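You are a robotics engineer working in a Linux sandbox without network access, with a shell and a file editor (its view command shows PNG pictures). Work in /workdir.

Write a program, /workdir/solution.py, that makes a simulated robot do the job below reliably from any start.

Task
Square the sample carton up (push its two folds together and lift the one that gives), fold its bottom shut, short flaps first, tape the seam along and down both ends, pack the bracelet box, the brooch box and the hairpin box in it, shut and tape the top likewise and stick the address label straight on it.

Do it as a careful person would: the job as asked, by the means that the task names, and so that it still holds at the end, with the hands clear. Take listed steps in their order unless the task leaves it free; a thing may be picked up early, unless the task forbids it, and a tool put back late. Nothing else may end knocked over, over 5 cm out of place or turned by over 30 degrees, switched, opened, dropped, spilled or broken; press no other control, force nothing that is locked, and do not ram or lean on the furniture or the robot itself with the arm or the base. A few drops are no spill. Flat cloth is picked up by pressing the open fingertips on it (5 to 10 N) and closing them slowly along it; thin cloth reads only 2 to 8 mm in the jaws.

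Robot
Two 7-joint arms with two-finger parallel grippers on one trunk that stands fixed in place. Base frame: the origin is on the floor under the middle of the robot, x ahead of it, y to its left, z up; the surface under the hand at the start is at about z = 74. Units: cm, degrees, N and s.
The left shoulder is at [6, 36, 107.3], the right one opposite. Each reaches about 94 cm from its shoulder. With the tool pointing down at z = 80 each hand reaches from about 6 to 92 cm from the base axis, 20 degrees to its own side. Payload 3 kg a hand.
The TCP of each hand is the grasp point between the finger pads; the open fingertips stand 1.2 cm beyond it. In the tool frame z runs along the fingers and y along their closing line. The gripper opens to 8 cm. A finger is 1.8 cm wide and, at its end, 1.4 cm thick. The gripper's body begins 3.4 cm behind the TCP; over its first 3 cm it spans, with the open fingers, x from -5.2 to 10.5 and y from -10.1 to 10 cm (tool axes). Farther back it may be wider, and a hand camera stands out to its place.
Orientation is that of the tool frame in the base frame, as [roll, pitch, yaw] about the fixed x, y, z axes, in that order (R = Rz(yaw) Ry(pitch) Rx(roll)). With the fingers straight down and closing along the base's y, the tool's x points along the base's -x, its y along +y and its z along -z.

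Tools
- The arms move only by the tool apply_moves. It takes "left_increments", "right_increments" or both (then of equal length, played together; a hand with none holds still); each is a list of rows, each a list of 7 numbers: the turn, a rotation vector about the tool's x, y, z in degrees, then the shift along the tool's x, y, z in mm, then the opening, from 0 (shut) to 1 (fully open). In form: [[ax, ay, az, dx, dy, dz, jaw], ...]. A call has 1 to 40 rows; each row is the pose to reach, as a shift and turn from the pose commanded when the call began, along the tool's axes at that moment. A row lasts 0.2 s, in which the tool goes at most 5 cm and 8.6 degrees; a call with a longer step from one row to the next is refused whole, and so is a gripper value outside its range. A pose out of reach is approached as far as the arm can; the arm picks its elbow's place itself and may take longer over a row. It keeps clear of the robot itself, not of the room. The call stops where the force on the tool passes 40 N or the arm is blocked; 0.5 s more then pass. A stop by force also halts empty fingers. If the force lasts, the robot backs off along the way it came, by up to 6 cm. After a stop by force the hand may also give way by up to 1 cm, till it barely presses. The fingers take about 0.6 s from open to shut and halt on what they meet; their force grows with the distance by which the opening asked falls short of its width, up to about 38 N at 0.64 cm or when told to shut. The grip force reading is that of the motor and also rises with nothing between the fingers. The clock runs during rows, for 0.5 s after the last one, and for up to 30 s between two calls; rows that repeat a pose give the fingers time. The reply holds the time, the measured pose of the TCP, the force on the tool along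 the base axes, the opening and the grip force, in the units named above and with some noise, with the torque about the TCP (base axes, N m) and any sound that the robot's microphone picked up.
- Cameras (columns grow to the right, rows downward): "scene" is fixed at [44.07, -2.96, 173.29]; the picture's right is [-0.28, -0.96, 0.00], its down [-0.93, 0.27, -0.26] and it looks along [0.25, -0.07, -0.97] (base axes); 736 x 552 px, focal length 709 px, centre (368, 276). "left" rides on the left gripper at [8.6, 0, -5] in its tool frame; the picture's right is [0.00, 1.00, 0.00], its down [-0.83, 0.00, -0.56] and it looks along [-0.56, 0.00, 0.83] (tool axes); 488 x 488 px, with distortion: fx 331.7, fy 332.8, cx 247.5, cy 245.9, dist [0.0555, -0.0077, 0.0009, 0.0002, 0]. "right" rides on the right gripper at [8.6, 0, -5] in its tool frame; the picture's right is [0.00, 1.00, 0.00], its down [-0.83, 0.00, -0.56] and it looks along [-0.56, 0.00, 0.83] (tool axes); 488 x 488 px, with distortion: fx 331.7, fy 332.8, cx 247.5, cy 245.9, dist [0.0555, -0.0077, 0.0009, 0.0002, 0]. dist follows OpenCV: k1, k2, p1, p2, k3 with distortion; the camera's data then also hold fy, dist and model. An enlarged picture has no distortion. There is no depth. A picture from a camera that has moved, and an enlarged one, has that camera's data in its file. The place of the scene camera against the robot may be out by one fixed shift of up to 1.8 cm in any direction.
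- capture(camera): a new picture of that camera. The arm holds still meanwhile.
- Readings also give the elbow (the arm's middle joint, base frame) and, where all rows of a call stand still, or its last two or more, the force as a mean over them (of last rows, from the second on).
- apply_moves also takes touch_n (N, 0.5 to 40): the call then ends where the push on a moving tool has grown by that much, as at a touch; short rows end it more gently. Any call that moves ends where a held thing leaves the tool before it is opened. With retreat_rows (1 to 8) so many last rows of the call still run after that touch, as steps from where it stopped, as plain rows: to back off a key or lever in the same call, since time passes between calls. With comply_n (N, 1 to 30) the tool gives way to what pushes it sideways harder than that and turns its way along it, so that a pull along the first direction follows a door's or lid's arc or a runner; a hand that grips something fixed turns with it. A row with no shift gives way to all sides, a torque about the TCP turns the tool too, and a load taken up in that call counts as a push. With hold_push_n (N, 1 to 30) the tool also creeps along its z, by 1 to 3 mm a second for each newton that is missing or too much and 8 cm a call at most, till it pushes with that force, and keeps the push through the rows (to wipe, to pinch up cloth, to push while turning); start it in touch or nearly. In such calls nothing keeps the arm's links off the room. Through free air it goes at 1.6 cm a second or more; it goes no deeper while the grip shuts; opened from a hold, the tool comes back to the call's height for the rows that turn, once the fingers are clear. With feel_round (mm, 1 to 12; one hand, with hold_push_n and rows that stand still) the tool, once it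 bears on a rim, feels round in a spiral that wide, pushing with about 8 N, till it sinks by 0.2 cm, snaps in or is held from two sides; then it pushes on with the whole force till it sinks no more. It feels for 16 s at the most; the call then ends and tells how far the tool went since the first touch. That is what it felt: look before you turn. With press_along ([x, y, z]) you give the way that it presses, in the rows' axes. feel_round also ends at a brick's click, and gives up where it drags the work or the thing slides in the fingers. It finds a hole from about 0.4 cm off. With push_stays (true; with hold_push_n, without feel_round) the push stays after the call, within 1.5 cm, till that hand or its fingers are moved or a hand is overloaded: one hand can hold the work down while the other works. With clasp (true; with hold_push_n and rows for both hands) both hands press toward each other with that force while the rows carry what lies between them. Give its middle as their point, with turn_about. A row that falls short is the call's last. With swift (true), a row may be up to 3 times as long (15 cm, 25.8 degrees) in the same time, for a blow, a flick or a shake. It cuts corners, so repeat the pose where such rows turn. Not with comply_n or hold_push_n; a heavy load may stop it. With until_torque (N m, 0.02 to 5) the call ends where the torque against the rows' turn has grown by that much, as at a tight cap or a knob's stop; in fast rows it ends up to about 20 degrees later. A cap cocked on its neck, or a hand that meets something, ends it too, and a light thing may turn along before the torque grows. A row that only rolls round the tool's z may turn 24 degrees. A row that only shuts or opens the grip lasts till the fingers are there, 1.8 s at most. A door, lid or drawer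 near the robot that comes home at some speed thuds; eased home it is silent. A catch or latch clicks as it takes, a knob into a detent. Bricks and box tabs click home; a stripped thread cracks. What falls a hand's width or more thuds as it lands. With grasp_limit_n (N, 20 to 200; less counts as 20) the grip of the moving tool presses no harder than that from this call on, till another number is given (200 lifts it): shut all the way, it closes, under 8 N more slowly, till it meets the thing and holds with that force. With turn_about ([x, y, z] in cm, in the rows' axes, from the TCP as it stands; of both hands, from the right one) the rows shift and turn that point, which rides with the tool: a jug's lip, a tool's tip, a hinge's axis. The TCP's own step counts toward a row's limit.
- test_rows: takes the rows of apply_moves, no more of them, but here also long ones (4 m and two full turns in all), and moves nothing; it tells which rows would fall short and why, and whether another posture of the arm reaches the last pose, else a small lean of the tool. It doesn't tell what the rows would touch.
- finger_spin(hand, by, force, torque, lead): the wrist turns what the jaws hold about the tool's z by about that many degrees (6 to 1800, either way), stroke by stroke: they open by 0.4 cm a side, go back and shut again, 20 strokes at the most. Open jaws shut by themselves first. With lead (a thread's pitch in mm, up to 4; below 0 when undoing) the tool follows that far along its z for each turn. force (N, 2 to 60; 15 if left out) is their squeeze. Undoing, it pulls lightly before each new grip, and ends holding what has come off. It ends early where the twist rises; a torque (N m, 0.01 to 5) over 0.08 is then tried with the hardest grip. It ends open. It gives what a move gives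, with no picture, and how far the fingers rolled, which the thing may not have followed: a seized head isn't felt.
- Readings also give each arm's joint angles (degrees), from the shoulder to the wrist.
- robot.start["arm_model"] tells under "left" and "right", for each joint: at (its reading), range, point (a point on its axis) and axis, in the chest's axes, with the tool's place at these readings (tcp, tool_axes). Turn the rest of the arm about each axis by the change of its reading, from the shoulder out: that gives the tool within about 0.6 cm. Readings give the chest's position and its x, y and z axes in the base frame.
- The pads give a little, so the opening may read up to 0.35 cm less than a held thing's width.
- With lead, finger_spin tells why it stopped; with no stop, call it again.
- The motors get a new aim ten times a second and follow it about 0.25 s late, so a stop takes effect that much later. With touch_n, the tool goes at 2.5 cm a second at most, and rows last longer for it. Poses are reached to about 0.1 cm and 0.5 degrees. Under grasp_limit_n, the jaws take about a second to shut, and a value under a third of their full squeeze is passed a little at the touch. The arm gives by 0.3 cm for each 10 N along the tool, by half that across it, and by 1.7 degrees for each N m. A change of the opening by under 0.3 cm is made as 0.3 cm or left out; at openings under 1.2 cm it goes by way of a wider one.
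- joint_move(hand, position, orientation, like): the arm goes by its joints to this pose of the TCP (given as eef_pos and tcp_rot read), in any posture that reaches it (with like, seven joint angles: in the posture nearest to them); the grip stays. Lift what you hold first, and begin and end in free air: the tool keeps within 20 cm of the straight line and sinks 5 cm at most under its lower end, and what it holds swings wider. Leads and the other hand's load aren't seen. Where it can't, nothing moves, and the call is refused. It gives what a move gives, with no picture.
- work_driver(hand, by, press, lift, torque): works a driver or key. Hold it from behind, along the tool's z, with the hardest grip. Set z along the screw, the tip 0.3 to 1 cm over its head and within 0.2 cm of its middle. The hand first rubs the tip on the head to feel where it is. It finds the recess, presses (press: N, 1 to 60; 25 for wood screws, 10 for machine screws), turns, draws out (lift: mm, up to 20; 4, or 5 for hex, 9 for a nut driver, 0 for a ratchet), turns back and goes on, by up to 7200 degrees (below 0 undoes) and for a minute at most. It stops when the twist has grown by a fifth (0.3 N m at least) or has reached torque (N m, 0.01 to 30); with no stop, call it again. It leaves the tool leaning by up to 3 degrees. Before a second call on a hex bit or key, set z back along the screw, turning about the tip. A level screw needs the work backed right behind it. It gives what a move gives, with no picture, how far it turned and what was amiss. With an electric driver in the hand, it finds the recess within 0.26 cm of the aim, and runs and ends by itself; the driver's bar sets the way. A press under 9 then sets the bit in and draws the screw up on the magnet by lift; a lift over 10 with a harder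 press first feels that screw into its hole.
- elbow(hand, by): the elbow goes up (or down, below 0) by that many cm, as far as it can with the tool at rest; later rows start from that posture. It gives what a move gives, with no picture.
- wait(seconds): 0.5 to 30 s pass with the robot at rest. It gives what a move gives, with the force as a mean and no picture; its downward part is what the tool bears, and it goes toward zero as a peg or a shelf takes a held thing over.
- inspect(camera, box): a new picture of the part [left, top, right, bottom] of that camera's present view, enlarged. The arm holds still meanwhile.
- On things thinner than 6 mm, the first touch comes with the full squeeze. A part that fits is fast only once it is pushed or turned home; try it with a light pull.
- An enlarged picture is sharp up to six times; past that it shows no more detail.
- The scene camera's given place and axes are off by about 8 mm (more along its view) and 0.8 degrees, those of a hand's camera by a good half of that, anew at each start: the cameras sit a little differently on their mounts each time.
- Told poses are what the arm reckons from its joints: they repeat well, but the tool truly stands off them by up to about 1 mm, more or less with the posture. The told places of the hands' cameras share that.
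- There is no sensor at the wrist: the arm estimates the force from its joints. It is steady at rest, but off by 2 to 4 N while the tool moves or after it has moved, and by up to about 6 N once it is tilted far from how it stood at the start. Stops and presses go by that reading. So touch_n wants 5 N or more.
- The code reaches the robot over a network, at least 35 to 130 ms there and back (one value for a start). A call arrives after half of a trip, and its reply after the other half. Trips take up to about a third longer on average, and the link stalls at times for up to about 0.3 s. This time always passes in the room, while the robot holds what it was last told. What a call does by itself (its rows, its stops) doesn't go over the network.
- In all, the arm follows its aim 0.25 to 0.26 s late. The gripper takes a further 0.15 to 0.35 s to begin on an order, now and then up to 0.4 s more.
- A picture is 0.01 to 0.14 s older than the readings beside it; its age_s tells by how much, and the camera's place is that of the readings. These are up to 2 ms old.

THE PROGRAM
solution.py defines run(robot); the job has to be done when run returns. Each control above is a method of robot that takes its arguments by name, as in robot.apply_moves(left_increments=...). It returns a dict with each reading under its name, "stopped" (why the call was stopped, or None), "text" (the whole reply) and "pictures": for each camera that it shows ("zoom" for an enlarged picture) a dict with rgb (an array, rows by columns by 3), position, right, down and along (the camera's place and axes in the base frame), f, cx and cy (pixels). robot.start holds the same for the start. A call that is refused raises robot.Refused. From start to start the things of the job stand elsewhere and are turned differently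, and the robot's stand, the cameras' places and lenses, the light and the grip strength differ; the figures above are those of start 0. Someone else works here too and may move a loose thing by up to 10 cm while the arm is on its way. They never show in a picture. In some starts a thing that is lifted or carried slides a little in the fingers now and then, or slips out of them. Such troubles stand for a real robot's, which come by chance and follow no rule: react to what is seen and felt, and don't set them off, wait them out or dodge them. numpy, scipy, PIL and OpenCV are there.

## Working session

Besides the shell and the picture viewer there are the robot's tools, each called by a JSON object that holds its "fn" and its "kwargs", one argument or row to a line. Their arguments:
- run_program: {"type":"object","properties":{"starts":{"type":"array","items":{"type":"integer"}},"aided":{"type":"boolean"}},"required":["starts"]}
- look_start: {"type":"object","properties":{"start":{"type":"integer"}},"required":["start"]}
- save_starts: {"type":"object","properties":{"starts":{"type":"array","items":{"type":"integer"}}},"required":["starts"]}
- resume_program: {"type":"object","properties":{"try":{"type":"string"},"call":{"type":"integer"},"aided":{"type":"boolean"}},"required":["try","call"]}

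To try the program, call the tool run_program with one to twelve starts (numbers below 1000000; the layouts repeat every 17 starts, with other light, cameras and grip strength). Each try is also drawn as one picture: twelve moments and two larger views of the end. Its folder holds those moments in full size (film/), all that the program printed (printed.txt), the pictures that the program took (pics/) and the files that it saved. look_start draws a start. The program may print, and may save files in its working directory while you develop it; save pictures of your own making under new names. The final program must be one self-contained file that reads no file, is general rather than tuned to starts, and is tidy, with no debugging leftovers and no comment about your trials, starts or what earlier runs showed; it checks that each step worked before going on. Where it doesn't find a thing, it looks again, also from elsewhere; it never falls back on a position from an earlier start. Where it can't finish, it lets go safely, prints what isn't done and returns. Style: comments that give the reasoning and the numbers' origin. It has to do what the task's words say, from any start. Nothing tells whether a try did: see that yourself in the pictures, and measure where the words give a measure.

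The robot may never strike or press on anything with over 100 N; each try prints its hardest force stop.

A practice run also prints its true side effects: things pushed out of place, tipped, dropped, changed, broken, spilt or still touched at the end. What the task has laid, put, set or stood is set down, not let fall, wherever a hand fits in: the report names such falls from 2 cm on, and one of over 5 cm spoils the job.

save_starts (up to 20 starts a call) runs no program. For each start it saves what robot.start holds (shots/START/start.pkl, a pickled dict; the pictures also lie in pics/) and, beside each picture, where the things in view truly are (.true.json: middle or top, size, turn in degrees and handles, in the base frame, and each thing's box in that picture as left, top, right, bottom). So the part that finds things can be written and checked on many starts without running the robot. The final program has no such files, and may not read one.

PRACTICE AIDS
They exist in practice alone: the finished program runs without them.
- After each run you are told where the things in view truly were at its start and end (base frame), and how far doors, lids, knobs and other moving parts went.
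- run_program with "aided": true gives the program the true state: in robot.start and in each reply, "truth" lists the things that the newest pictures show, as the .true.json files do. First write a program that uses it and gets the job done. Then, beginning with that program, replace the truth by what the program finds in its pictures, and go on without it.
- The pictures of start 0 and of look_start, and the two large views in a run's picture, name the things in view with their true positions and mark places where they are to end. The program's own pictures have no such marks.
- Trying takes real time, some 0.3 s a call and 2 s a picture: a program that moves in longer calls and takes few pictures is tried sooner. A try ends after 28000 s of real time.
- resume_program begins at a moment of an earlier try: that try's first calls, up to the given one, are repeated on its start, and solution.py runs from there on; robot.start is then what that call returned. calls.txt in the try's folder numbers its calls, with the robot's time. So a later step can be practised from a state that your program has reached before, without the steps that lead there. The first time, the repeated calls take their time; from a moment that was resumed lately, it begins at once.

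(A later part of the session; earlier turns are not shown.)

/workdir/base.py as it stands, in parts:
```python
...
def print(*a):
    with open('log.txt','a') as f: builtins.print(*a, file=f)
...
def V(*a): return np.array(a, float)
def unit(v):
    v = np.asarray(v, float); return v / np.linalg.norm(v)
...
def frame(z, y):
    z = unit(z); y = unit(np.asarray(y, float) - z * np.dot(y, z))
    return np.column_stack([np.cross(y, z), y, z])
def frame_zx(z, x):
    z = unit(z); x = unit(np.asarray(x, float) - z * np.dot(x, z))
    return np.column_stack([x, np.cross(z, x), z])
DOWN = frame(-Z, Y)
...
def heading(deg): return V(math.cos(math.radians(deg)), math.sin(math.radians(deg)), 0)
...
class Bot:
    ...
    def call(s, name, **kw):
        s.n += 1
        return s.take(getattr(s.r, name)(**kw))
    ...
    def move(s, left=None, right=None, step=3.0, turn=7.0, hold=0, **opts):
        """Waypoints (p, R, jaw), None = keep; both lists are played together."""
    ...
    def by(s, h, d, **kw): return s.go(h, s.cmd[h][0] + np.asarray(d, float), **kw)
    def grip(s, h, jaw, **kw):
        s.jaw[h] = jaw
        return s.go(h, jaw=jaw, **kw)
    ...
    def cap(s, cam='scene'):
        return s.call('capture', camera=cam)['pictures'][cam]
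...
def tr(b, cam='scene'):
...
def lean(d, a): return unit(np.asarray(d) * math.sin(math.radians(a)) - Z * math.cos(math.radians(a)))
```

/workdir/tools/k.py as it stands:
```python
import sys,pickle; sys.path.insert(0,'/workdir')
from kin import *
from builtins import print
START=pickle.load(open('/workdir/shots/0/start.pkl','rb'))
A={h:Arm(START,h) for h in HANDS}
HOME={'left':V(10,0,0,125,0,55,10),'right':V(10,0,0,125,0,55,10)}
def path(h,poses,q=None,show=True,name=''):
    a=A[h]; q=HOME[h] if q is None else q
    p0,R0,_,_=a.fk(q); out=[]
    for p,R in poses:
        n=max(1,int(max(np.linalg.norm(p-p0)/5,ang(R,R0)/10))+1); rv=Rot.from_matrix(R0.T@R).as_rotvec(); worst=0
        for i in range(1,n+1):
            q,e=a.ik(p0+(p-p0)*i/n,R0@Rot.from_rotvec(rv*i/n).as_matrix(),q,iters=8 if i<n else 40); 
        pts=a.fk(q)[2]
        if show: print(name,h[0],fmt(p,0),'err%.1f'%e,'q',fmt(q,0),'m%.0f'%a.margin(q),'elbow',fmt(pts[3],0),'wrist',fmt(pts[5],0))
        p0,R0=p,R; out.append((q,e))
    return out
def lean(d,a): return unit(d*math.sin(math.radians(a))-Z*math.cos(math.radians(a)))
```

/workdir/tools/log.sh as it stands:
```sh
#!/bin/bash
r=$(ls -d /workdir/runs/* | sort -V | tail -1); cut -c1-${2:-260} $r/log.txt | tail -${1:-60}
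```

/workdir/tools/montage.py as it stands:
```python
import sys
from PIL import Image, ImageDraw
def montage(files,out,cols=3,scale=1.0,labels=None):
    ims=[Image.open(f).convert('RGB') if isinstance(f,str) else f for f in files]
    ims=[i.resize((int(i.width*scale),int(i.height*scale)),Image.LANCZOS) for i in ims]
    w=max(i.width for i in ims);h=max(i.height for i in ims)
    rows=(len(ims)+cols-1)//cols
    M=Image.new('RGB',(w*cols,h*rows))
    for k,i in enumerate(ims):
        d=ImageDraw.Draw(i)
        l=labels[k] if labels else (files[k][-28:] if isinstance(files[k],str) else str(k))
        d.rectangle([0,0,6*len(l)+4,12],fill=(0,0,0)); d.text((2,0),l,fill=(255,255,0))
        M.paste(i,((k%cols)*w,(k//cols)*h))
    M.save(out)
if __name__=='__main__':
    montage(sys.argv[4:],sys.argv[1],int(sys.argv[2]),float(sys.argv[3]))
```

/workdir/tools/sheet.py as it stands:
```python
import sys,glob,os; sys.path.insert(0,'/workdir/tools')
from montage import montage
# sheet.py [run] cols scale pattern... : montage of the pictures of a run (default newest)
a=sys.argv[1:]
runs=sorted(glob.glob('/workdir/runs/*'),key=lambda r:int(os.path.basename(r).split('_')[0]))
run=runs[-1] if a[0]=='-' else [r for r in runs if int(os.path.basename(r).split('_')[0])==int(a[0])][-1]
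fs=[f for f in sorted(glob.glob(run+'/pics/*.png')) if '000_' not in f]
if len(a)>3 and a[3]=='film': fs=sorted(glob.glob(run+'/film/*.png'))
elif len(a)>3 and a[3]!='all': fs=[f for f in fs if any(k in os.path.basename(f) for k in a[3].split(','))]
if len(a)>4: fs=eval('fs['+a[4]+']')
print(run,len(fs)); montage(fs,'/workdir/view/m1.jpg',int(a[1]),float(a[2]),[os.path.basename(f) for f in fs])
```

```bash
cd /workdir; tools/log.sh 60 220; python tools/sheet.py - 3 0.6
```

```text
#1 t138.6 R [51.0 -18.3 97.6] e0.1/0 F[2 -2 1] w0.3/28 
   T C[65.7, -11.6, 86.4] y-94.0 t90 in[58.0, -11.1, 82.2] -94.0 bb=-1 bt=0 bw=113 fb=1 ft=0 lt=1 lw=67 rb=1 rt=1 rw=67
{'name': 'sample carton left top flap', 'centre': [59.1, -3.0, 94.6], 'handles': [[59.1, -3.0, 97.6]], 'moves': 'turns', 'axis': [0.94, 0.33, 0.0], 'pivot': [59.1, -2.9, 90.8], 'now': 0.7, 'shut_open': [90.0, 0.0]}
[59.1  -3.   91.15] [ 0.33 -0.94  0.  ]
#3 t144.2 L [57.7 1.0 105.0] e0.0/0 F[-2 0 3] w0.0/20 
#4 t145.4 L [58.0 0.0 97.0] e0.1/0 F[-2 1 4] w0.0/20 
#5 t146.7 L [58.7 -1.8 97.0] e0.1/0 F[-2 2 2] w0.0/20 
   T C[65.8, -12.0, 86.4] y-94.0 t90 in[58.2, -11.4, 82.2] -94.0 bb=-0 bt=-0 bw=112 ft=0 lb=-1 lt=3 lw=68 rb=1 rt=1 rw=68
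#6 t148.1 L [59.3 -3.6 97.0] e0.0/0 F[-2 3 2] w0.0/20 
   T C[66.6, -15.2, 86.4] y-95.0 t90 in[58.9, -14.5, 82.2] -95.0 bb=-0 bt=-1 bw=101 ft=0 lb=-1 lt=7 lw=79 rb=1 rt=1 rw=79
#7 t149.4 L [59.8 -5.2 96.3] e0.3/0 F[-6 4 10] w0.0/20 
   T C[66.6, -15.3, 86.4] y-95.0 t90 in[59.0, -14.6, 82.2] -95.0 bb=-0 bt=-1 bw=101 fb=2 ft=-2 lb=-1 lt=22 lw=79 rt=1 rw=79
#8 t150.8 L [60.0 -5.7 95.7] e1.2/2 F[-6 12 26] w0.0/20 
   T C[66.6, -15.3, 86.4] y-96.0 t90 in[59.0, -14.6, 82.2] -96.0 bb=-1 bt=-0 bw=101 fb=2 ft=-3 lb=-1 lt=28 lw=79 rt=1 rw=79
#9 t151.8 L [60.0 -6.0 95.8] e2.4/4 F[-0 2 5] w0.0/20 row 3 (left hand): the force on the tool passed its limit at 43 N (the readings
   T C[66.7, -17.2, 86.4] y-95.0 t90 in[59.1, -16.5, 82.2] -95.0 bb=1 bt=-0 bw=95 fb=1 ft=-1 lb=-1 lt=22 lw=85 rt=1 rw=85
#10 t153.6 L [60.3 -5.5 92.9] e0.7/1 F[-3 8 17] w0.0/0 
   T C[66.8, -17.5, 86.4] y-95.0 t90 in[59.1, -16.7, 82.2] -95.0 bb=-0 bt=-0 bw=94 fb=2 ft=-1 lb=-1 lt=32 lw=86 rt=1 rw=86
   T C[66.8, -17.5, 86.4] y-95.0 t90 in[59.1, -16.7, 82.2] -95.0 bb=-0 bt=-0 bw=94 fb=2 ft=-1 lb=-1 lt=32 lw=86 rt=1 rw=86
#13 t155.7 L [60.2 -5.7 97.2] e0.4/1 F[-1 2 2] w0.0/0 
   T C[66.8, -17.5, 86.6] y-95.0 t90 in[59.1, -16.8, 82.4] -95.0 bb=-0 bt=-0 bw=91 ft=-1 lb=-1 lt=16 lw=89 rb=1 rt=1 rw=89
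#15 t157.3 L [60.1 -5.6 94.7] e2.3/3 F[-0 1 5] w0.0/0 row 6 (left hand): the force on the tool passed its limit at 40 N (the readings
   T C[66.7, -18.0, 86.4] y-95.0 t90 in[59.1, -17.4, 82.2] -95.0 bb=-0 bt=0 bw=91 fb=1 ft=-1 lb=-1 lt=19 lw=89 rt=1 rw=89
#16 t158.9 L [60.4 -5.6 92.5] e0.9/1 F[-2 8 20] w0.0/0 
   T C[66.7, -17.9, 86.4] y-95.0 t90 in[59.1, -17.2, 82.2] -95.0 bb=-1 bt=0 bw=92 fb=1 ft=-1 lb=-1 lt=34 lw=88 rt=1 rw=88
#17 t160.1 L [60.4 -5.6 92.4] e1.3/1 F[-2 8 30] w0.0/1 
   T C[66.7, -17.9, 86.4] y-95.0 t90 in[59.1, -17.2, 82.2] -95.0 bb=-1 bt=-0 bw=92 fb=2 ft=-1 lb=-1 lt=35 lw=88 rt=1 rw=88
#18 t161.2 L [60.4 -5.6 92.2] e1.7/2 F[-2 8 36] w0.0/1 
   SHORT left [ -30.3   65.1   65.5  113.7  -55.5   11.1 -194.5]
   T C[66.7, -17.9, 86.4] y-95.0 t90 in[59.1, -17.2, 82.2] -95.0 bb=-1 bt=-0 bw=92 fb=2 ft=-1 lb=-1 lt=39 lw=88 rt=1 rw=88
   T C[66.7, -17.9, 86.4] y-95.0 t90 in[59.1, -17.2, 82.2] -95.0 bb=-1 bt=-0 bw=92 fb=2 ft=-1 lb=-1 lt=39 lw=88 rt=1 rw=88
#20 t163.7 L [60.3 -6.0 97.5] e1.7/2 F[-0 1 2] w0.0/0 
   SHORT left [ -32.8   61.2   71.5  114.4  -52.8   16.8 -192.9]
   T C[66.8, -16.7, 86.6] y-95.0 t90 in[59.1, -16.0, 82.3] -95.0 bb=-0 bt=-0 bw=95 ft=-1 lb=-1 lt=20 lw=85 rb=1 rt=1 rw=85
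   T C[66.8, -16.7, 86.5] y-95.0 t90 in[59.1, -16.0, 82.3] -95.0 bb=-0 bt=-0 bw=95 ft=-1 lb=-1 lt=20 lw=85 rb=1 rt=1 rw=85
/workdir/runs/016_start4 8
```

View /workdir/view/m1.jpg

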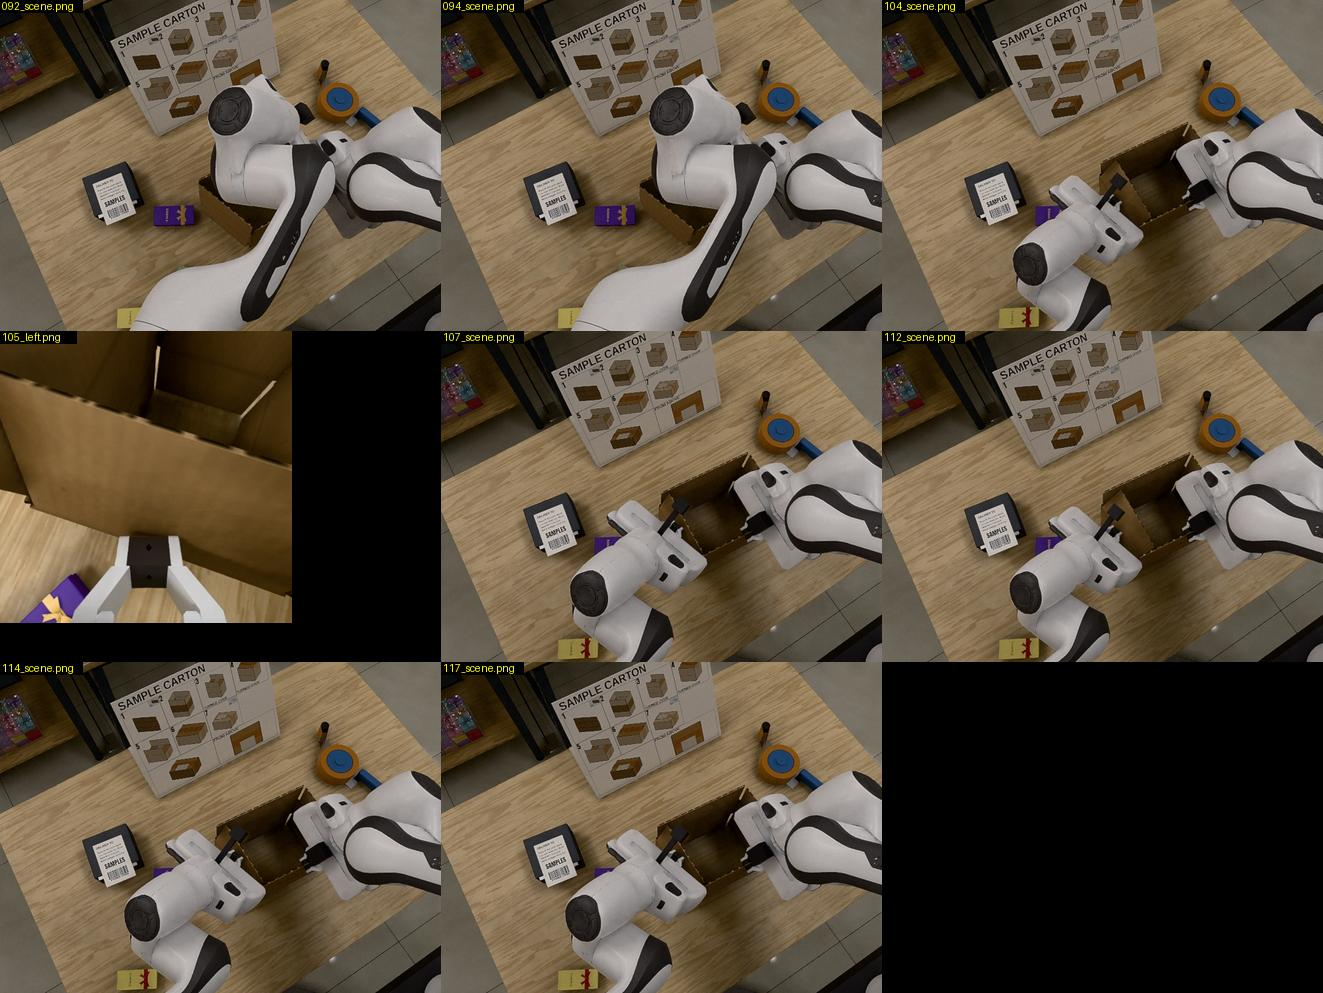

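```bash
cd /workdir; cat >> base.py <<'EOF'
def hinge(b, name):
    """truth: hinge point, axis, inward normal (upright flaps only)."""
    f = b.truth[name]; a = unit(V(*f['axis']) * [1, 1, 0])
    m = np.cross(a, Z); P = V(*f['pivot'])
    return P, a, m, f['now']
EOF
cat > solution.py <<'EOF'
import sys; sys.path.insert(0,'/workdir')
from base import *
def run(robot):
    b = Bot(robot); b.jaw['right']=0; b.jaw['left']=0
    b.by('left',3*Y+2*Z); tr(b)
    def go(phi,r,**k):
        P,a,m,now=hinge(b,'left top flap'); 
        c,s=math.cos(math.radians(phi)),math.sin(math.radians(phi))
        z=lean(m,35); R=frame(z,a)
        if R[2,0]<0: R=frame(z,-a)
        b.go('left',P+r*(s*m+c*Z)+1.1*(-c*m+s*Z)-0.5*z,R,step=1,hold=2,**k); tr(b,None)
    print(hinge(b,'left top flap'))
    for phi,r in [(0,6),(15,6),(30,6),(45,6),(60,5.5),(75,5.5),(90,5)]: go(phi,r)
    tr(b); b.cap('left')
    for phi,r in [(70,5),(50,5),(30,5),(60,5),(90,5),(100,5),(110,5),(120,5)]: go(phi,r)
    tr(b)
    for phi,r in [(90,5),(70,5),(50,5),(30,5)]: go(phi,r)
    b.by('left',5*Z,step=1,hold=2); tr(b); b.call('wait',seconds=10); tr(b)
EOF
```

```text
(no output)
```

{"fn": "resume_program", "kwargs": {
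  "try": "016_start4",
  "call": 90,
  "aided": true
}}

```text
start 4: the program ran to its end; ended at 209 s after 28 calls; force stops 4, the hardest at 47 N; side effects: sample carton back top is still touched; picture: runs/017_start4/film.png
truly, at the start (base frame, cm): sample carton middle [66.5, -14.0, 74.2], turned -93.0 degrees; bracelet box middle [68.0, 6.8, 75.6], turned 150.0 degrees; sample carton inside top [62.3, -13.8, 81.8], turned -93.0 degrees; brooch box middle [51.8, 11.8, 75.8], turned -61.0 degrees; hairpin box middle [51.0, 26.4, 75.5], turned 151.0 degrees; address label middle [78.5, 17.6, 81.5], turned -98.0 degrees; sample carton back bottom flap middle [57.1, -28.5, 75.1], turned to 0.0 degrees (shut 90.0, open 0.0); sample carton front bottom flap middle [57.9, -13.5, 74.2], turned to 0.0 degrees (shut 90.0, open 0.0); sample carton left bottom flap middle [58.5, -10.1, 74.8], turned to 0.0 degrees (shut 90.0, open 0.0); sample carton back wall middle [65.7, -29.0, 75.1], turned to 178.0 degrees (shut 90.0, open 0.0); sample carton left wall middle [66.7, -10.5, 74.8], turned to 2.0 degrees (shut 90.0, open 0.0); sample carton back top flap middle [74.3, -29.5, 75.1], turned to 0.0 degrees (shut 90.0, open 0.0); label feeder middle [81.0, 17.2, 77.7], turned -98.0 degrees; sample carton front top flap middle [75.2, -14.5, 74.2], turned to 0.0 degrees (shut 90.0, open 0.0); sample carton left top flap middle [75.0, -11.0, 74.8], turned to 0.0 degrees (shut 90.0, open 0.0); blue tape gun middle [68.7, -51.2, 76.9], turned 13.0 degrees
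truly, at the end (base frame, cm): sample carton middle [66.8, -16.0, 86.4], turned -96.0 degrees; bracelet box middle [68.0, 6.8, 75.6], turned 150.0 degrees; sample carton inside top [59.2, -15.2, 82.2], turned -96.0 degrees; brooch box middle [51.8, 11.8, 75.8], turned -61.0 degrees; hairpin box middle [51.0, 26.4, 75.5], turned 151.0 degrees; address label middle [78.5, 17.6, 81.5], turned -98.0 degrees; sample carton back top flap middle [51.6, -18.0, 95.0], turned to 0.1 degrees (shut 90.0, open 0.0); sample carton left top flap middle [60.6, -7.3, 94.4], turned to 22.3 degrees (shut 90.0, open 0.0); sample carton right top flap middle [58.0, -28.1, 94.6], turned to 1.4 degrees (shut 90.0, open 0.0); sample carton back wall middle [51.6, -18.0, 86.4], turned to 104.3 degrees (shut 90.0, open 0.0); sample carton front top flap middle [67.1, -16.0, 95.0], turned to -3.3 degrees (shut 90.0, open 0.0); sample carton right wall middle [58.0, -28.1, 86.4], turned to 75.7 degrees (shut 90.0, open 0.0); sample carton left wall middle [60.4, -5.9, 86.4], turned to 75.7 degrees (shut 90.0, open 0.0); sample carton back bottom flap middle [51.7, -18.0, 77.8], turned to 0.7 degrees (shut 90.0, open 0.0); sample carton right bottom flap middle [58.0, -28.1, 78.2], turned to 1.1 degrees (shut 90.0, open 0.0); sample carton left bottom flap middle [60.4, -5.8, 78.2], turned to -1.3 degrees (shut 90.0, open 0.0)
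truly, parts that move: sample carton back bottom flap turns from 90 (shut) to 0 (open) degrees: 0 at the start, -0.8 to 1.5 on the way, 0.7 at the end; sample carton front bottom flap turns from 90 (shut) to 0 (open) degrees: 0 at the start, 0 to 1.7 on the way, 0.8 at the end; sample carton left bottom flap turns from 90 (shut) to 0 (open) degrees: 0 at the start, -1.3 to 0 on the way, -1.3 at the end; sample carton back wall turns from 90 (shut) to 0 (open) degrees: 178 at the start, 85.4 to 178 on the way, 104.3 at the end; sample carton left wall turns from 90 (shut) to 0 (open) degrees: 2 at the start, 2 to 94.6 on the way, 75.7 at the end; sample carton back top flap turns from 90 (shut) to 0 (open) degrees: 0 at the start, -2.5 to 0.3 on the way, 0.1 at the end; sample carton front top flap turns from 90 (shut) to 0 (open) degrees: 0 at the start, -3.3 to 0.5 on the way, -3.3 at the end; sample carton left top flap turns from 90 (shut) to 0 (open) degrees: 0 at the start, 0 to 41.6 on the way, 22.3 at the end
```

```bash
cd /workdir; tools/log.sh 60 180
```

```text
#1 t175.3 L [60.2 -3.0 99.5] e0.1/0 F[-1 1 2] w0.0/0 
   T C[66.5, -14.1, 86.5] y-95.0 t90 in[58.9, -13.5, 82.3] -95.0 bb=-0 bt=-0 bw=105 ft=-2 lb=-1 lt=18 lw=75 rb=1 rt=1 rw=75
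(array([59.8, -4.3, 91. ]), array([0.99, 0.17, 0.  ]), array([ 0.17, -0.99,  0.  ]), 17.9)
#3 t176.9 L [59.5 -2.9 97.4] e0.1/0 F[-1 0 3] w0.0/0 
   T C[66.5, -14.0, 86.5] y-94.0 t90 in[58.8, -13.4, 82.3] -94.0 bb=-0 bt=0 bw=105 ft=-2 lb=-1 lt=18 lw=75 rb=1 rt=1 rw=75
#4 t178.3 L [59.8 -4.4 97.5] e0.1/0 F[-2 1 2] w0.0/0 
   T C[66.5, -14.0, 86.5] y-94.0 t90 in[58.8, -13.3, 82.3] -94.0 bb=-0 bt=0 bw=105 ft=-2 lb=-1 lt=18 lw=75 rb=1 rt=1 rw=75
#5 t179.6 L [60.0 -5.9 97.2] e0.0/0 F[-3 1 4] w0.0/0 
   T C[66.8, -15.5, 86.5] y-95.0 t90 in[59.1, -14.7, 82.3] -95.0 bb=-0 bt=-0 bw=100 ft=-2 lb=-1 lt=24 lw=80 rb=1 rt=1 rw=80
#6 t181.2 L [60.3 -8.2 96.5] e0.1/0 F[-0 5 2] w0.0/1 
   T C[67.0, -17.5, 86.4] y-97.0 t90 in[59.3, -16.6, 82.2] -97.0 bb=-0 bt=-1 bw=94 fb=1 ft=-2 lb=-1 lt=36 lw=86 rt=1 rw=86
#7 t182.8 L [60.3 -9.6 96.1] e1.1/2 F[-5 16 23] w0.0/0 
   T C[66.8, -19.4, 86.4] y-98.0 t90 in[59.2, -18.4, 82.2] -98.0 bb=-1 bt=0 bw=90 fb=1 ft=-2 lb=-1 lt=40 lw=90 rt=1 rw=90
#8 t184.1 L [60.2 -10.3 96.2] e3.0/3 F[-3 5 5] w0.0/1 row 3 (left hand): the force on the tool passed its limit at 40 N (the readings
   T C[66.7, -20.5, 86.4] y-97.0 t90 in[59.0, -19.6, 82.2] -97.0 bb=-0 bt=-0 bw=86 fb=1 ft=-1 lb=-1 lt=40 lw=94 rt=1 rw=94
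#9 t185.0 L [60.1 -10.5 96.0] e4.2/4 F[-1 8 18] w0.0/0  left hand out of reach, approached as far as the arm can: row 2 (row 2: joint 2, 7 at its end (1 is at the shoulder); short 
   SHORT left [ -23.7   97.9   97.7   94.7  -78.2   67.8 -209.3]
   T C[66.7, -20.6, 86.4] y-97.0 t90 in[59.0, -19.7, 82.2] -97.0 bb=-0 bt=-0 bw=86 fb=1 ft=-2 lb=-1 lt=42 lw=94 rt=1 rw=94
   T C[66.7, -20.6, 86.4] y-97.0 t90 in[59.0, -19.7, 82.2] -97.0 bb=-0 bt=-0 bw=86 fb=1 ft=-2 lb=-1 lt=42 lw=94 rt=1 rw=94
#12 t186.1 L [60.1 -10.5 96.0] e2.5/4 F[2 18 28] w0.0/0  left hand out of reach, approached as far as the arm can: row 2 (row 2: joint 2, 7 at its end (1 is at the shoulder); short
   SHORT left [ -23.5   97.6   97.6   94.5  -78.1   67.9 -209.4]
   T C[66.6, -20.6, 86.4] y-97.0 t90 in[59.0, -19.7, 82.2] -97.0 bb=-0 bt=-1 bw=86 fb=1 ft=-1 lb=-1 lt=42 lw=94 rt=1 rw=94
#13 t186.8 L [60.0 -10.6 96.0] e0.8/4 F[4 20 29] w0.0/0  left hand out of reach, approached as far as the arm can: row 1 (row 1: joint 2, 7 at its end (1 is at the shoulder); short
   T C[66.6, -20.7, 86.4] y-97.0 t90 in[59.0, -19.8, 82.2] -97.0 bb=-0 bt=-1 bw=85 fb=1 ft=-1 lb=-1 lt=42 lw=95 rt=1 rw=95
#14 t188.2 L [59.6 -9.8 95.8] e0.9/4 F[2 2 11] w0.0/0 
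   T C[66.6, -20.2, 86.4] y-96.0 t90 in[59.0, -19.5, 82.2] -96.0 bb=2 bt=-0 bw=86 fb=0 ft=0 lb=-1 lt=41 lw=94 rt=1 rw=94
#15 t189.5 L [59.9 -10.5 95.8] e1.4/2 F[-1 2 4] w0.0/1 row 4 (left hand): the force on the tool passed its limit at 47 N (the readings
   T C[66.7, -21.0, 86.4] y-97.0 t90 in[59.1, -20.1, 82.2] -97.0 bb=0 bt=-0 bw=86 fb=1 ft=0 lb=-1 lt=40 lw=94 rt=1 rw=94
#16 t190.3 L [59.9 -10.5 95.8] e4.3/3 F[-1 2 6] w0.0/0  left hand out of reach, approached as far as the arm can: row 1 (row 1: joint 7 at its end (1 is at the shoulder); short by 
   SHORT left [ -24.3   96.    95.9   95.7  -77.2   65.9 -209.9]
   T C[66.8, -21.0, 86.4] y-97.0 t90 in[59.1, -20.1, 82.2] -97.0 bb=0 bt=-0 bw=86 fb=1 ft=0 lb=-1 lt=40 lw=94 rt=1 rw=94
#17 t191.0 L [59.9 -10.5 95.8] e5.1/3 F[-1 2 6] w0.0/1  left hand out of reach, approached as far as the arm can: row 1 (row 1: joint 7 at its end (1 is at the shoulder); short by 
   SHORT left [ -24.3   96.    95.9   95.7  -77.2   65.9 -209.8]
   T C[66.8, -21.0, 86.4] y-97.0 t90 in[59.1, -20.1, 82.2] -97.0 bb=0 bt=-0 bw=86 fb=1 ft=0 lb=-1 lt=40 lw=94 rt=1 rw=94
#18 t191.8 L [59.9 -10.5 95.8] e5.9/3 F[-0 3 5] w0.0/0  left hand out of reach, approached as far as the arm can: row 1 (row 1: joint 7 at its end (1 is at the shoulder); short by 
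   SHORT left [ -24.3   96.    95.9   95.7  -77.2   65.9 -209.8]
   T C[66.8, -21.0, 86.4] y-97.0 t90 in[59.1, -20.1, 82.2] -97.0 bb=0 bt=-0 bw=86 fb=1 ft=0 lb=-1 lt=40 lw=94 rt=1 rw=94
#19 t192.6 L [59.9 -10.5 95.8] e6.6/3 F[-1 2 6] w0.0/1  left hand out of reach, approached as far as the arm can: row 1 (row 1: joint 7 at its end (1 is at the shoulder); short by 
   SHORT left [ -24.3   96.    95.9   95.7  -77.2   65.9 -209.8]
   T C[66.8, -21.0, 86.4] y-97.0 t90 in[59.1, -20.1, 82.2] -97.0 bb=0 bt=-0 bw=86 fb=1 ft=0 lb=-1 lt=40 lw=94 rt=1 rw=94
   T C[66.8, -21.0, 86.4] y-97.0 t90 in[59.1, -20.1, 82.2] -97.0 bb=0 bt=-0 bw=86 fb=1 ft=0 lb=-1 lt=40 lw=94 rt=1 rw=94
#21 t193.4 L [59.9 -10.5 95.8] e4.3/3 F[-1 2 6] w0.0/1  left hand out of reach, approached as far as the arm can: row 1 (row 1: joint 7 at its end (1 is at the shoulder); short by 
   SHORT left [ -24.3   96.    95.9   95.7  -77.2   65.9 -209.8]
   T C[66.8, -21.0, 86.4] y-97.0 t90 in[59.1, -20.1, 82.2] -97.0 bb=0 bt=-0 bw=86 fb=1 ft=0 lb=-1 lt=40 lw=94 rt=1 rw=94
#22 t194.1 L [59.9 -10.5 95.8] e2.7/3 F[-1 2 6] w0.0/1  left hand out of reach, approached as far as the arm can: row 1 (row 1: joint 7 at its end (1 is at the shoulder); short by 
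   SHORT left [ -24.3   96.    95.9   95.7  -77.2   65.9 -209.8]
   T C[66.8, -21.0, 86.4] y-97.0 t90 in[59.1, -20.1, 82.2] -97.0 bb=0 bt=-0 bw=86 fb=1 ft=0 lb=-1 lt=40 lw=94 rt=1 rw=94
#23 t194.9 L [59.9 -10.5 95.8] e0.9/3 F[-1 2 6] w0.0/0  left hand out of reach, approached as far as the arm can: row 1 (row 1: joint 7 at its end (1 is at the shoulder); short by 
   T C[66.8, -21.0, 86.4] y-97.0 t90 in[59.1, -20.1, 82.2] -97.0 bb=0 bt=-0 bw=86 fb=1 ft=0 lb=-1 lt=40 lw=94 rt=1 rw=94
#24 t196.4 L [59.9 -8.9 96.6] e1.0/4 F[0 1 1] w0.0/0 
   T C[66.8, -20.3, 86.4] y-97.0 t90 in[59.2, -19.4, 82.2] -97.0 bb=1 bt=0 bw=88 ft=0 lb=-1 lt=26 lw=92 rb=1 rt=1 rw=92
#25 t198.3 L [60.3 -9.0 101.6] e0.8/3 F[-0 2 0] w0.0/0 
   T C[67.0, -17.5, 86.4] y-96.0 t90 in[59.4, -16.6, 82.2] -96.0 bb=1 bt=0 bw=99 ft=-1 lb=-1 lt=23 lw=81 rb=1 rt=1 rw=81
   T C[66.8, -16.0, 86.4] y-96.0 t90 in[59.2, -15.2, 82.2] -96.0 bb=1 bt=0 bw=104 ft=-3 lb=-1 lt=22 lw=76 rb=1 rt=1 rw=76
```

```bash
cd /workdir; python - <<'EOF'
import sys; sys.path.insert(0,'/workdir/tools')
from k import *
print(A['left'].lo,A['left'].hi); print(A['right'].lo,A['right'].hi)
for a in (45,60,75):
  path('left',[(V(58,5,100),frame_zx(-Z,-Y)),(V(58,-6,92),frame_zx(lean(-Y,a),Z))])
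  path('right',[(V(58,-35,100),frame_zx(-Z,Y)),(V(58,-24,92),frame_zx(lean(Y,a),Z))])
EOF
cat > solution.py <<'EOF'
import sys; sys.path.insert(0,'/workdir')
from base import *
def run(robot):
    b = Bot(robot); b.jaw['right']=0
    b.by('right',-1*Z); b.grip('right',0.4,hold=2); b.by('right',7*Z); 
    b.move(left=(V(55,15,108),DOWN,0),right=(V(55,-42,108),DOWN,0)); tr(b)
    N={'left':'left top flap','right':'right top flap'}
    def pose(h,phi,r,out=0):
        P,a,m,now=hinge(b,N[h]); 
        c,s=math.cos(math.radians(phi)),math.sin(math.radians(phi))
        z=lean(m,55); R=frame_zx(z,Z)
        return (P+r*(s*m+c*Z)+(1.1+out)*(-c*m+s*Z)-0.4*z,R,0)
    def go(phi,r,out=0,**k):
        rep=b.move(left=pose('left',phi,r,out),right=pose('right',phi,r,out),hold=2,**k); tr(b,None)
        if rep['stopped']: raise SystemExit
    print(hinge(b,N['left']),hinge(b,N['right']))
    try:
        go(0,6,4)
        for phi,r in [(0,6),(20,6),(40,5),(55,4),(70,3.3),(80,3.1),(90,3)]: go(phi,r,step=1)
        tr(b); b.cap('left')
        go(90,3,4,step=1); b.call('wait',seconds=3); tr(b)
        go(90,3,0,step=1); b.call('wait',seconds=25); go(90,3,4,step=1); b.call('wait',seconds=3); tr(b)
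    except SystemExit: tr(b)
EOF
```

```text
[-164.  -99. -164.    6. -164.  -33. -209.] [164.  99. 164. 174. 164. 179. 119.]
[-164.  -99. -164.    6. -164.  -33. -209.] [164.  99. 164. 174. 164. 179. 119.]
 l [58 5 100] err0.0 q [64 17 -35 111 12 56 113] m6 elbow [17 24 136] wrist [50 8 121]
 l [58 -6 92] err0.0 q [53 28 -22 111 81 45 63] m56 elbow [21 21 132] wrist [50 6 109]
 r [58 -35 100] err0.0 q [6 0 -4 129 0 50 91] m28 elbow [14 -36 139] wrist [49 -35 121]
 r [58 -24 92] err0.0 q [2 14 -0 129 60 55 48] m45 elbow [21 -35 136] wrist [51 -34 111]
 l [58 5 100] err0.0 q [64 17 -35 111 12 56 113] m6 elbow [17 24 136] wrist [50 8 121]
 l [58 -6 92] err0.0 q [48 29 -20 113 97 55 48] m61 elbow [23 21 131] wrist [51 9 107]
 r [58 -35 100] err0.0 q [6 0 -4 129 0 50 91] m28 elbow [14 -36 139] wrist [49 -35 121]
 r [58 -24 92] err0.0 q [-2 18 -1 127 69 68 39] m47 elbow [24 -37 135] wrist [53 -38 108]
 l [58 5 100] err0.0 q [64 17 -35 111 12 56 113] m6 elbow [17 24 136] wrist [50 8 121]
 l [58 -6 92] err0.0 q [42 32 -17 114 108 69 38] m56 elbow [25 22 130] wrist [53 12 104]
 r [58 -35 100] err0.0 q [6 0 -4 129 0 50 91] m28 elbow [14 -36 139] wrist [49 -35 121]
 r [58 -24 92] err0.0 q [-6 24 -1 124 76 82 32] m50 elbow [26 -38 133] wrist [53 -42 105]
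```

{"fn": "resume_program", "kwargs": {
  "try": "015_start4",
  "call": 67,
  "aided": true
}}

```text
start 4: the program ran to its end; ended at 205 s after 23 calls; force stops 0; side effects: sample carton left top is still touched; sample carton right top is still touched; picture: runs/018_start4/film.png
truly, at the start (base frame, cm): sample carton middle [66.5, -14.0, 74.2], turned -93.0 degrees; bracelet box middle [68.0, 6.8, 75.6], turned 150.0 degrees; sample carton inside top [62.3, -13.8, 81.8], turned -93.0 degrees; brooch box middle [51.8, 11.8, 75.8], turned -61.0 degrees; hairpin box middle [51.0, 26.4, 75.5], turned 151.0 degrees; address label middle [78.5, 17.6, 81.5], turned -98.0 degrees; sample carton back bottom flap middle [57.1, -28.5, 75.1], turned to 0.0 degrees (shut 90.0, open 0.0); sample carton front bottom flap middle [57.9, -13.5, 74.2], turned to 0.0 degrees (shut 90.0, open 0.0); sample carton left bottom flap middle [58.5, -10.1, 74.8], turned to 0.0 degrees (shut 90.0, open 0.0); sample carton back wall middle [65.7, -29.0, 75.1], turned to 178.0 degrees (shut 90.0, open 0.0); sample carton left wall middle [66.7, -10.5, 74.8], turned to 2.0 degrees (shut 90.0, open 0.0); sample carton back top flap middle [74.3, -29.5, 75.1], turned to 0.0 degrees (shut 90.0, open 0.0); label feeder middle [81.0, 17.2, 77.7], turned -98.0 degrees; sample carton front top flap middle [75.2, -14.5, 74.2], turned to 0.0 degrees (shut 90.0, open 0.0); sample carton left top flap middle [75.0, -11.0, 74.8], turned to 0.0 degrees (shut 90.0, open 0.0); blue tape gun middle [68.7, -51.2, 76.9], turned 13.0 degrees
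truly, at the end (base frame, cm): sample carton middle [59.5, -20.3, 86.4], turned 126.0 degrees; bracelet box middle [68.0, 6.8, 75.6], turned 150.0 degrees; sample carton inside top [65.7, -15.8, 82.2], turned 126.0 degrees; brooch box middle [51.8, 11.8, 75.8], turned -61.0 degrees; hairpin box middle [51.0, 26.4, 75.5], turned 151.0 degrees; address label middle [78.5, 17.6, 81.5], turned -98.0 degrees; sample carton right top flap middle [52.5, -3.9, 94.6], turned to 1.5 degrees (shut 90.0, open 0.0); sample carton left top flap middle [65.7, -21.6, 94.6], turned to 1.4 degrees (shut 90.0, open 0.0); sample carton back top flap middle [58.7, -5.2, 95.0], turned to -0.4 degrees (shut 90.0, open 0.0); sample carton right wall middle [52.4, -3.9, 86.4], turned to 31.4 degrees (shut 90.0, open 0.0); sample carton left wall middle [65.8, -21.6, 86.4], turned to 31.4 degrees (shut 90.0, open 0.0); sample carton front top flap middle [59.5, -20.4, 95.0], turned to -0.8 degrees (shut 90.0, open 0.0); sample carton back wall middle [58.6, -5.2, 86.4], turned to 148.6 degrees (shut 90.0, open 0.0); sample carton left bottom flap middle [65.8, -21.6, 78.2], turned to -1.3 degrees (shut 90.0, open 0.0); sample carton right bottom flap middle [52.5, -3.9, 78.2], turned to 1.1 degrees (shut 90.0, open 0.0); sample carton front bottom flap middle [59.6, -20.3, 77.8], turned to 0.6 degrees (shut 90.0, open 0.0)
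truly, parts that move: sample carton back bottom flap turns from 90 (shut) to 0 (open) degrees: 0 at the start, -0.8 to 0.1 on the way, 0.1 at the end; sample carton front bottom flap turns from 90 (shut) to 0 (open) degrees: 0 at the start, 0 to 1.4 on the way, 0.6 at the end; sample carton left bottom flap turns from 90 (shut) to 0 (open) degrees: 0 at the start, -1.3 to 0 on the way, -1.3 at the end; sample carton back wall turns from 90 (shut) to 0 (open) degrees: 178 at the start, 112.2 to 178 on the way, 148.6 at the end; sample carton left wall turns from 90 (shut) to 0 (open) degrees: 2 at the start, 2 to 67.8 on the way, 31.4 at the end; sample carton back top flap turns from 90 (shut) to 0 (open) degrees: 0 at the start, -2.5 to 0.1 on the way, -0.4 at the end; sample carton front top flap turns from 90 (shut) to 0 (open) degrees: 0 at the start, -0.8 to 0.4 on the way, -0.8 at the end; sample carton left top flap turns from 90 (shut) to 0 (open) degrees: 0 at the start, 0 to 3.4 on the way, 1.4 at the end
```

```bash
cd /workdir; tools/log.sh 60 180
```

```text
#1 t138.6 R [51.0 -18.3 97.6] e0.1/0 F[2 -2 1] w0.3/28 
#2 t140.2 R [51.0 -18.3 97.6] e0.1/0 F[2 -1 0] w3.2/0 
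#3 t141.3 R [50.8 -18.5 103.9] e0.7/3 F[-2 -9 -18] w3.2/0 
#4 t145.4 L [55.0 15.0 108.0] e0.0/0 F[2 0 1] w0.0/22 R [54.9 -42.0 108.1] e0.1/0 F[0 0 -1] w0.0/22 
   T C[65.7, -11.6, 86.4] y-94.0 t90 in[58.0, -11.1, 82.2] -94.0 bb=-1 bt=0 bw=113 ft=0 lb=-1 lt=1 lw=67 rb=1 rt=1 rw=67
(array([59.1, -2.9, 90.8]), array([0.94, 0.33, 0.  ]), array([ 0.33, -0.94,  0.  ]), 0.7) (array([ 57.8, -25.2,  90.8]), array([-0.94, -0.33,  0.  ]), array([-0.33,  0.94,  0.  ]),
#6 t149.8 L [57.3 2.2 97.0] e0.0/0 F[-1 1 2] w0.0/22 R [59.5 -30.4 97.1] e0.1/0 F[2 -1 -2] w0.0/22 
   T C[65.7, -11.6, 86.4] y-94.0 t90 in[58.0, -11.1, 82.2] -94.0 bb=-1 bt=0 bw=113 fb=1 ft=0 lb=-1 lt=1 lw=67 rb=1 rt=1 rw=67
#7 t151.6 L [58.6 -1.6 97.1] e0.0/0 F[-1 2 2] w0.0/22 R [58.2 -26.6 97.0] e0.1/0 F[1 -2 -2] w0.0/22 
   T C[65.9, -11.6, 86.4] y-95.0 t90 in[58.3, -10.9, 82.2] -95.0 bb=-1 bt=0 bw=114 fb=1 ft=0 lb=-1 lt=1 lw=66 rb=1 rt=2 rw=66
#8 t153.1 L [59.8 -3.6 97.0] e0.1/0 F[-2 1 2] w0.0/22 R [57.4 -24.6 97.1] e0.1/0 F[3 -1 -3] w0.0/22 
   T C[65.8, -12.0, 86.4] y-115.0 t90 in[58.8, -8.8, 82.2] -115.0 bb=-1 bt=-0 bw=132 fb=1 ft=-0 lb=-1 lt=3 lw=48 rb=1 rt=3 rw=48
#9 t155.1 L [63.6 -5.8 95.5] e0.0/0 F[-2 2 2] w0.0/22 R [53.3 -22.4 95.6] e0.1/0 F[4 -2 -1] w0.0/22 
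   T C[66.0, -13.9, 86.4] y-143.0 t90 in[61.4, -7.8, 82.2] -143.0 bb=-1 bt=-1 bw=146 fb=1 ft=-1 lb=-1 lt=3 lw=34 rb=1 rt=2 rw=34
#10 t157.2 L [67.3 -9.7 94.2] e0.0/0 F[0 2 3] w0.0/22 R [49.4 -18.6 94.3] e0.1/0 F[3 -0 -2] w0.0/22 
   T C[64.1, -18.9, 86.4] y180.0 t90 in[64.2, -11.3, 82.2] 180.0 bb=-0 bt=-1 bw=142 fb=1 ft=-1 lb=-1 lt=2 lw=38 rb=1 rt=2 rw=38
#11 t159.3 L [67.7 -15.3 93.3] e0.6/4 F[1 1 2] w0.0/22 R [48.6 -12.4 93.2] e0.1/0 F[0 1 -2] w0.0/22  left hand out of reach, approached as far as the arm can: row 7 (row 7: the arm
   T C[60.3, -21.5, 86.4] y143.0 t90 in[64.9, -15.5, 82.2] 143.0 bb=-0 bt=-1 bw=144 fb=1 ft=-1 lb=-1 lt=1 lw=36 rb=1 rt=2 rw=36
#12 t163.0 L [67.7 -15.3 93.2] e6.9/38 F[0 1 2] w0.0/22 R [49.0 -11.6 93.1] e5.5/30 F[-1 1 -0] w0.0/22  left hand out of reach, approached as far as the arm can: row 1 (row 1: the 
   SHORT left [22.4 77.8 22.2 25.3 33.  86.2 78.9]
   SHORT right [  3.6   0.2  25.7 146.  144.3  24.2  23. ]
   T C[60.3, -21.3, 86.4] y140.0 t90 in[65.3, -15.4, 82.2] 140.0 bb=-0 bt=-1 bw=146 fb=1 ft=-1 lb=-1 lt=1 lw=34 rb=1 rt=2 rw=34
#13 t165.9 L [67.6 -15.3 93.2] e7.2/39 F[0 0 2] w0.0/22 R [49.4 -10.8 93.0] e5.6/27 F[-0 1 0] w0.0/22  left hand out of reach, approached as far as the arm can: row 1 (row 1: the a
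   SHORT left [22.3 77.7 22.3 25.6 32.9 86.2 78.8]
   SHORT right [ 26.    1.5   4.2 144.  152.3  22.2  18.4]
   T C[60.5, -21.0, 86.4] y138.0 t90 in[65.6, -15.3, 82.2] 138.0 bb=0 bt=-1 bw=148 fb=1 ft=-1 lb=-1 lt=1 lw=32 rb=1 rt=2 rw=32
   T C[60.5, -21.0, 86.4] y138.0 t90 in[65.6, -15.3, 82.2] 138.0 bb=0 bt=-1 bw=148 ft=-1 lb=-1 lt=1 lw=32 rb=1 rt=2 rw=32
#16 t170.1 L [67.5 -15.3 93.2] e7.7/39 F[1 -0 1] w0.0/22 R [49.9 -10.1 93.3] e6.1/24 F[-1 1 -1] w0.0/22  left hand out of reach, approached as far as the arm can: row 1 (row 1: the
   SHORT left [22.1 77.5 22.9 26.  32.2 86.2 78.5]
   SHORT right [ 79.    3.3 -47.5 142.2 158.1  20.8  18.1]
   T C[60.3, -20.7, 86.4] y134.0 t90 in[65.8, -15.4, 82.2] 134.0 bb=0 bt=-1 bw=149 ft=-1 lb=-1 lt=1 lw=31 rb=1 rt=2 rw=31
   T C[60.3, -20.7, 86.4] y134.0 t90 in[65.7, -15.4, 82.2] 134.0 bb=0 bt=-1 bw=148 ft=-1 lb=-1 lt=1 lw=32 rb=1 rt=2 rw=32
#19 t174.5 L [67.4 -15.3 93.2] e7.3/42 F[0 0 2] w0.0/22 R [50.3 -9.5 93.2] e5.7/23 F[-1 0 -1] w0.0/22  left hand out of reach, approached as far as the arm can: row 1 (row 1: the a
   SHORT left [22.1 77.5 23.1 26.1 32.1 86.3 78.6]
   SHORT right [ 87.2   6.1 -54.8 140.7 163.8  20.3  17.4]
   T C[60.3, -20.5, 86.4] y131.0 t90 bb=0 bt=-1 bw=150 fb=1 ft=-1 lb=-1 lt=1 lw=30 rb=1 rt=2 rw=30
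#21 t201.3 L [67.3 -15.3 93.2] e7.9/43 F[1 0 2] w0.0/22 R [50.8 -8.9 93.7] e6.2/22 F[-1 2 0] w0.0/22  left hand out of reach, approached as far as the arm can: row 1 (row 1: the ar
   SHORT left [21.3 77.6 25.8 26.5 29.4 86.1 78.6]
   SHORT right [106.9  14.  -72.3 139.6 162.7  20.   28.6]
   T C[59.5, -20.3, 86.4] y126.0 t90 in[65.7, -15.8, 82.2] 126.0 bt=-0 bw=149 fb=1 ft=-1 lb=-1 lt=1 lw=31 rb=1 rt=2 rw=31
   T C[59.5, -20.3, 86.4] y126.0 t90 in[65.7, -15.8, 82.2] 126.0 bt=-0 bw=149 fb=1 ft=-1 lb=-1 lt=1 lw=31 rb=1 rt=2 rw=31
```

```bash
cd /workdir
cat > solution.py <<'EOF'
import sys; sys.path.insert(0,'/workdir')
from base import *
def run(robot):
    b = Bot(robot); b.jaw['right']=0
    b.by('right',-1*Z); 
    b.move(left=(V(55,15,108),DOWN,0)); tr(b)
    m0=heading(-94); z=lean(m0,58); R=frame_zx(z,Z)
    def go(phi,r,out=0,**k):
        P,a,m,now=hinge(b,'left top flap'); 
        c,s=math.cos(math.radians(phi)),math.sin(math.radians(phi))
        rep=b.move(left=(P+r*(s*m+c*Z)+(1.1+out)*(-c*m+s*Z)-0.4*z,R,0),hold=2,**k); tr(b,None)
        if rep['stopped']: raise SystemExit
    try:
        go(0,6,4)
        for phi,r in [(0,6),(15,6),(25,6),(35,5.5),(45,5),(55,4.3),(65,3.6),(75,3.2),(85,3.1),(90,3)]: go(phi,r,step=1)
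        tr(b); b.cap('left')
        go(90,3,4,step=1); b.call('wait',seconds=3); tr(b)
        go(60,4,0,step=1); go(75,3.2,step=1); go(90,3,0,step=1); b.call('wait',seconds=25); go(90,3,4,step=1); b.call('wait',seconds=3); tr(b)
    except SystemExit: tr(b)
EOF
```

```text
(no output)
```

{"fn": "resume_program", "kwargs": {
  "try": "015_start4",
  "call": 67,
  "aided": true
}}

```text
start 4: the program ran to its end; ended at 156 s after 12 calls; force stops 1, the hardest at 44 N; side effects: sample carton left top is still touched; sample carton back top is still touched; picture: runs/019_start4/film.png
truly, at the start (base frame, cm): sample carton middle [66.5, -14.0, 74.2], turned -93.0 degrees; bracelet box middle [68.0, 6.8, 75.6], turned 150.0 degrees; sample carton inside top [62.3, -13.8, 81.8], turned -93.0 degrees; brooch box middle [51.8, 11.8, 75.8], turned -61.0 degrees; hairpin box middle [51.0, 26.4, 75.5], turned 151.0 degrees; address label middle [78.5, 17.6, 81.5], turned -98.0 degrees; sample carton back bottom flap middle [57.1, -28.5, 75.1], turned to 0.0 degrees (shut 90.0, open 0.0); sample carton front bottom flap middle [57.9, -13.5, 74.2], turned to 0.0 degrees (shut 90.0, open 0.0); sample carton left bottom flap middle [58.5, -10.1, 74.8], turned to 0.0 degrees (shut 90.0, open 0.0); sample carton back wall middle [65.7, -29.0, 75.1], turned to 178.0 degrees (shut 90.0, open 0.0); sample carton left wall middle [66.7, -10.5, 74.8], turned to 2.0 degrees (shut 90.0, open 0.0); sample carton back top flap middle [74.3, -29.5, 75.1], turned to 0.0 degrees (shut 90.0, open 0.0); label feeder middle [81.0, 17.2, 77.7], turned -98.0 degrees; sample carton front top flap middle [75.2, -14.5, 74.2], turned to 0.0 degrees (shut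 90.0, open 0.0); sample carton left top flap middle [75.0, -11.0, 74.8], turned to 0.0 degrees (shut 90.0, open 0.0); blue tape gun middle [68.7, -51.2, 76.9], turned 13.0 degrees
truly, at the end (base frame, cm): sample carton middle [66.4, -19.8, 86.4], turned -95.0 degrees; sample carton inside top [58.8, -19.1, 82.2], turned -95.0 degrees; brooch box middle [51.8, 11.8, 75.8], turned -61.0 degrees; hairpin box middle [51.0, 26.4, 75.5], turned 151.0 degrees; address label middle [78.5, 17.6, 81.5], turned -98.0 degrees; sample carton left top flap middle [59.4, -9.3, 94.0], turned to 34.4 degrees (shut 90.0, open 0.0); sample carton back top flap middle [51.2, -17.0, 95.1], turned to -1.5 degrees (shut 90.0, open 0.0); sample carton left wall middle [59.8, -7.2, 86.4], turned to 95.7 degrees (shut 90.0, open 0.0); sample carton back wall middle [51.3, -17.0, 86.4], turned to 84.3 degrees (shut 90.0, open 0.0); sample carton front top flap middle [66.4, -19.7, 95.0], turned to 0.4 degrees (shut 90.0, open 0.0); sample carton right top flap middle [57.9, -29.4, 94.7], turned to 1.4 degrees (shut 90.0, open 0.0); sample carton right wall middle [57.9, -29.5, 86.4], turned to 95.7 degrees (shut 90.0, open 0.0); sample carton left bottom flap middle [59.8, -7.1, 78.2], turned to -1.3 degrees (shut 90.0, open 0.0); sample carton back bottom flap middle [51.3, -17.0, 77.8], turned to 0.7 degrees (shut 90.0, open 0.0); sample carton front bottom flap middle [66.3, -19.8, 77.8], turned to 1.7 degrees (shut 90.0, open 0.0); sample carton right bottom flap middle [57.9, -29.5, 78.2], turned to 1.1 degrees (shut 90.0, open 0.0)
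truly, parts that move: sample carton back bottom flap turns from 90 (shut) to 0 (open) degrees: 0 at the start, -0.8 to 1 on the way, 0.7 at the end; sample carton front bottom flap turns from 90 (shut) to 0 (open) degrees: 0 at the start, 0 to 1.8 on the way, 1.7 at the end; sample carton left bottom flap turns from 90 (shut) to 0 (open) degrees: 0 at the start, -1.3 to 0 on the way, -1.3 at the end; sample carton back wall turns from 90 (shut) to 0 (open) degrees: 178 at the start, 83.3 to 178 on the way, 84.3 at the end; sample carton left wall turns from 90 (shut) to 0 (open) degrees: 2 at the start, 2 to 96.7 on the way, 95.7 at the end; sample carton back top flap turns from 90 (shut) to 0 (open) degrees: 0 at the start, -2.5 to 0 on the way, -1.5 at the end; sample carton front top flap turns from 90 (shut) to 0 (open) degrees: 0 at the start, 0 to 0.4 on the way, 0.4 at the end; sample carton left top flap turns from 90 (shut) to 0 (open) degrees: 0 at the start, 0 to 36.8 on the way, 34.4 at the end
```

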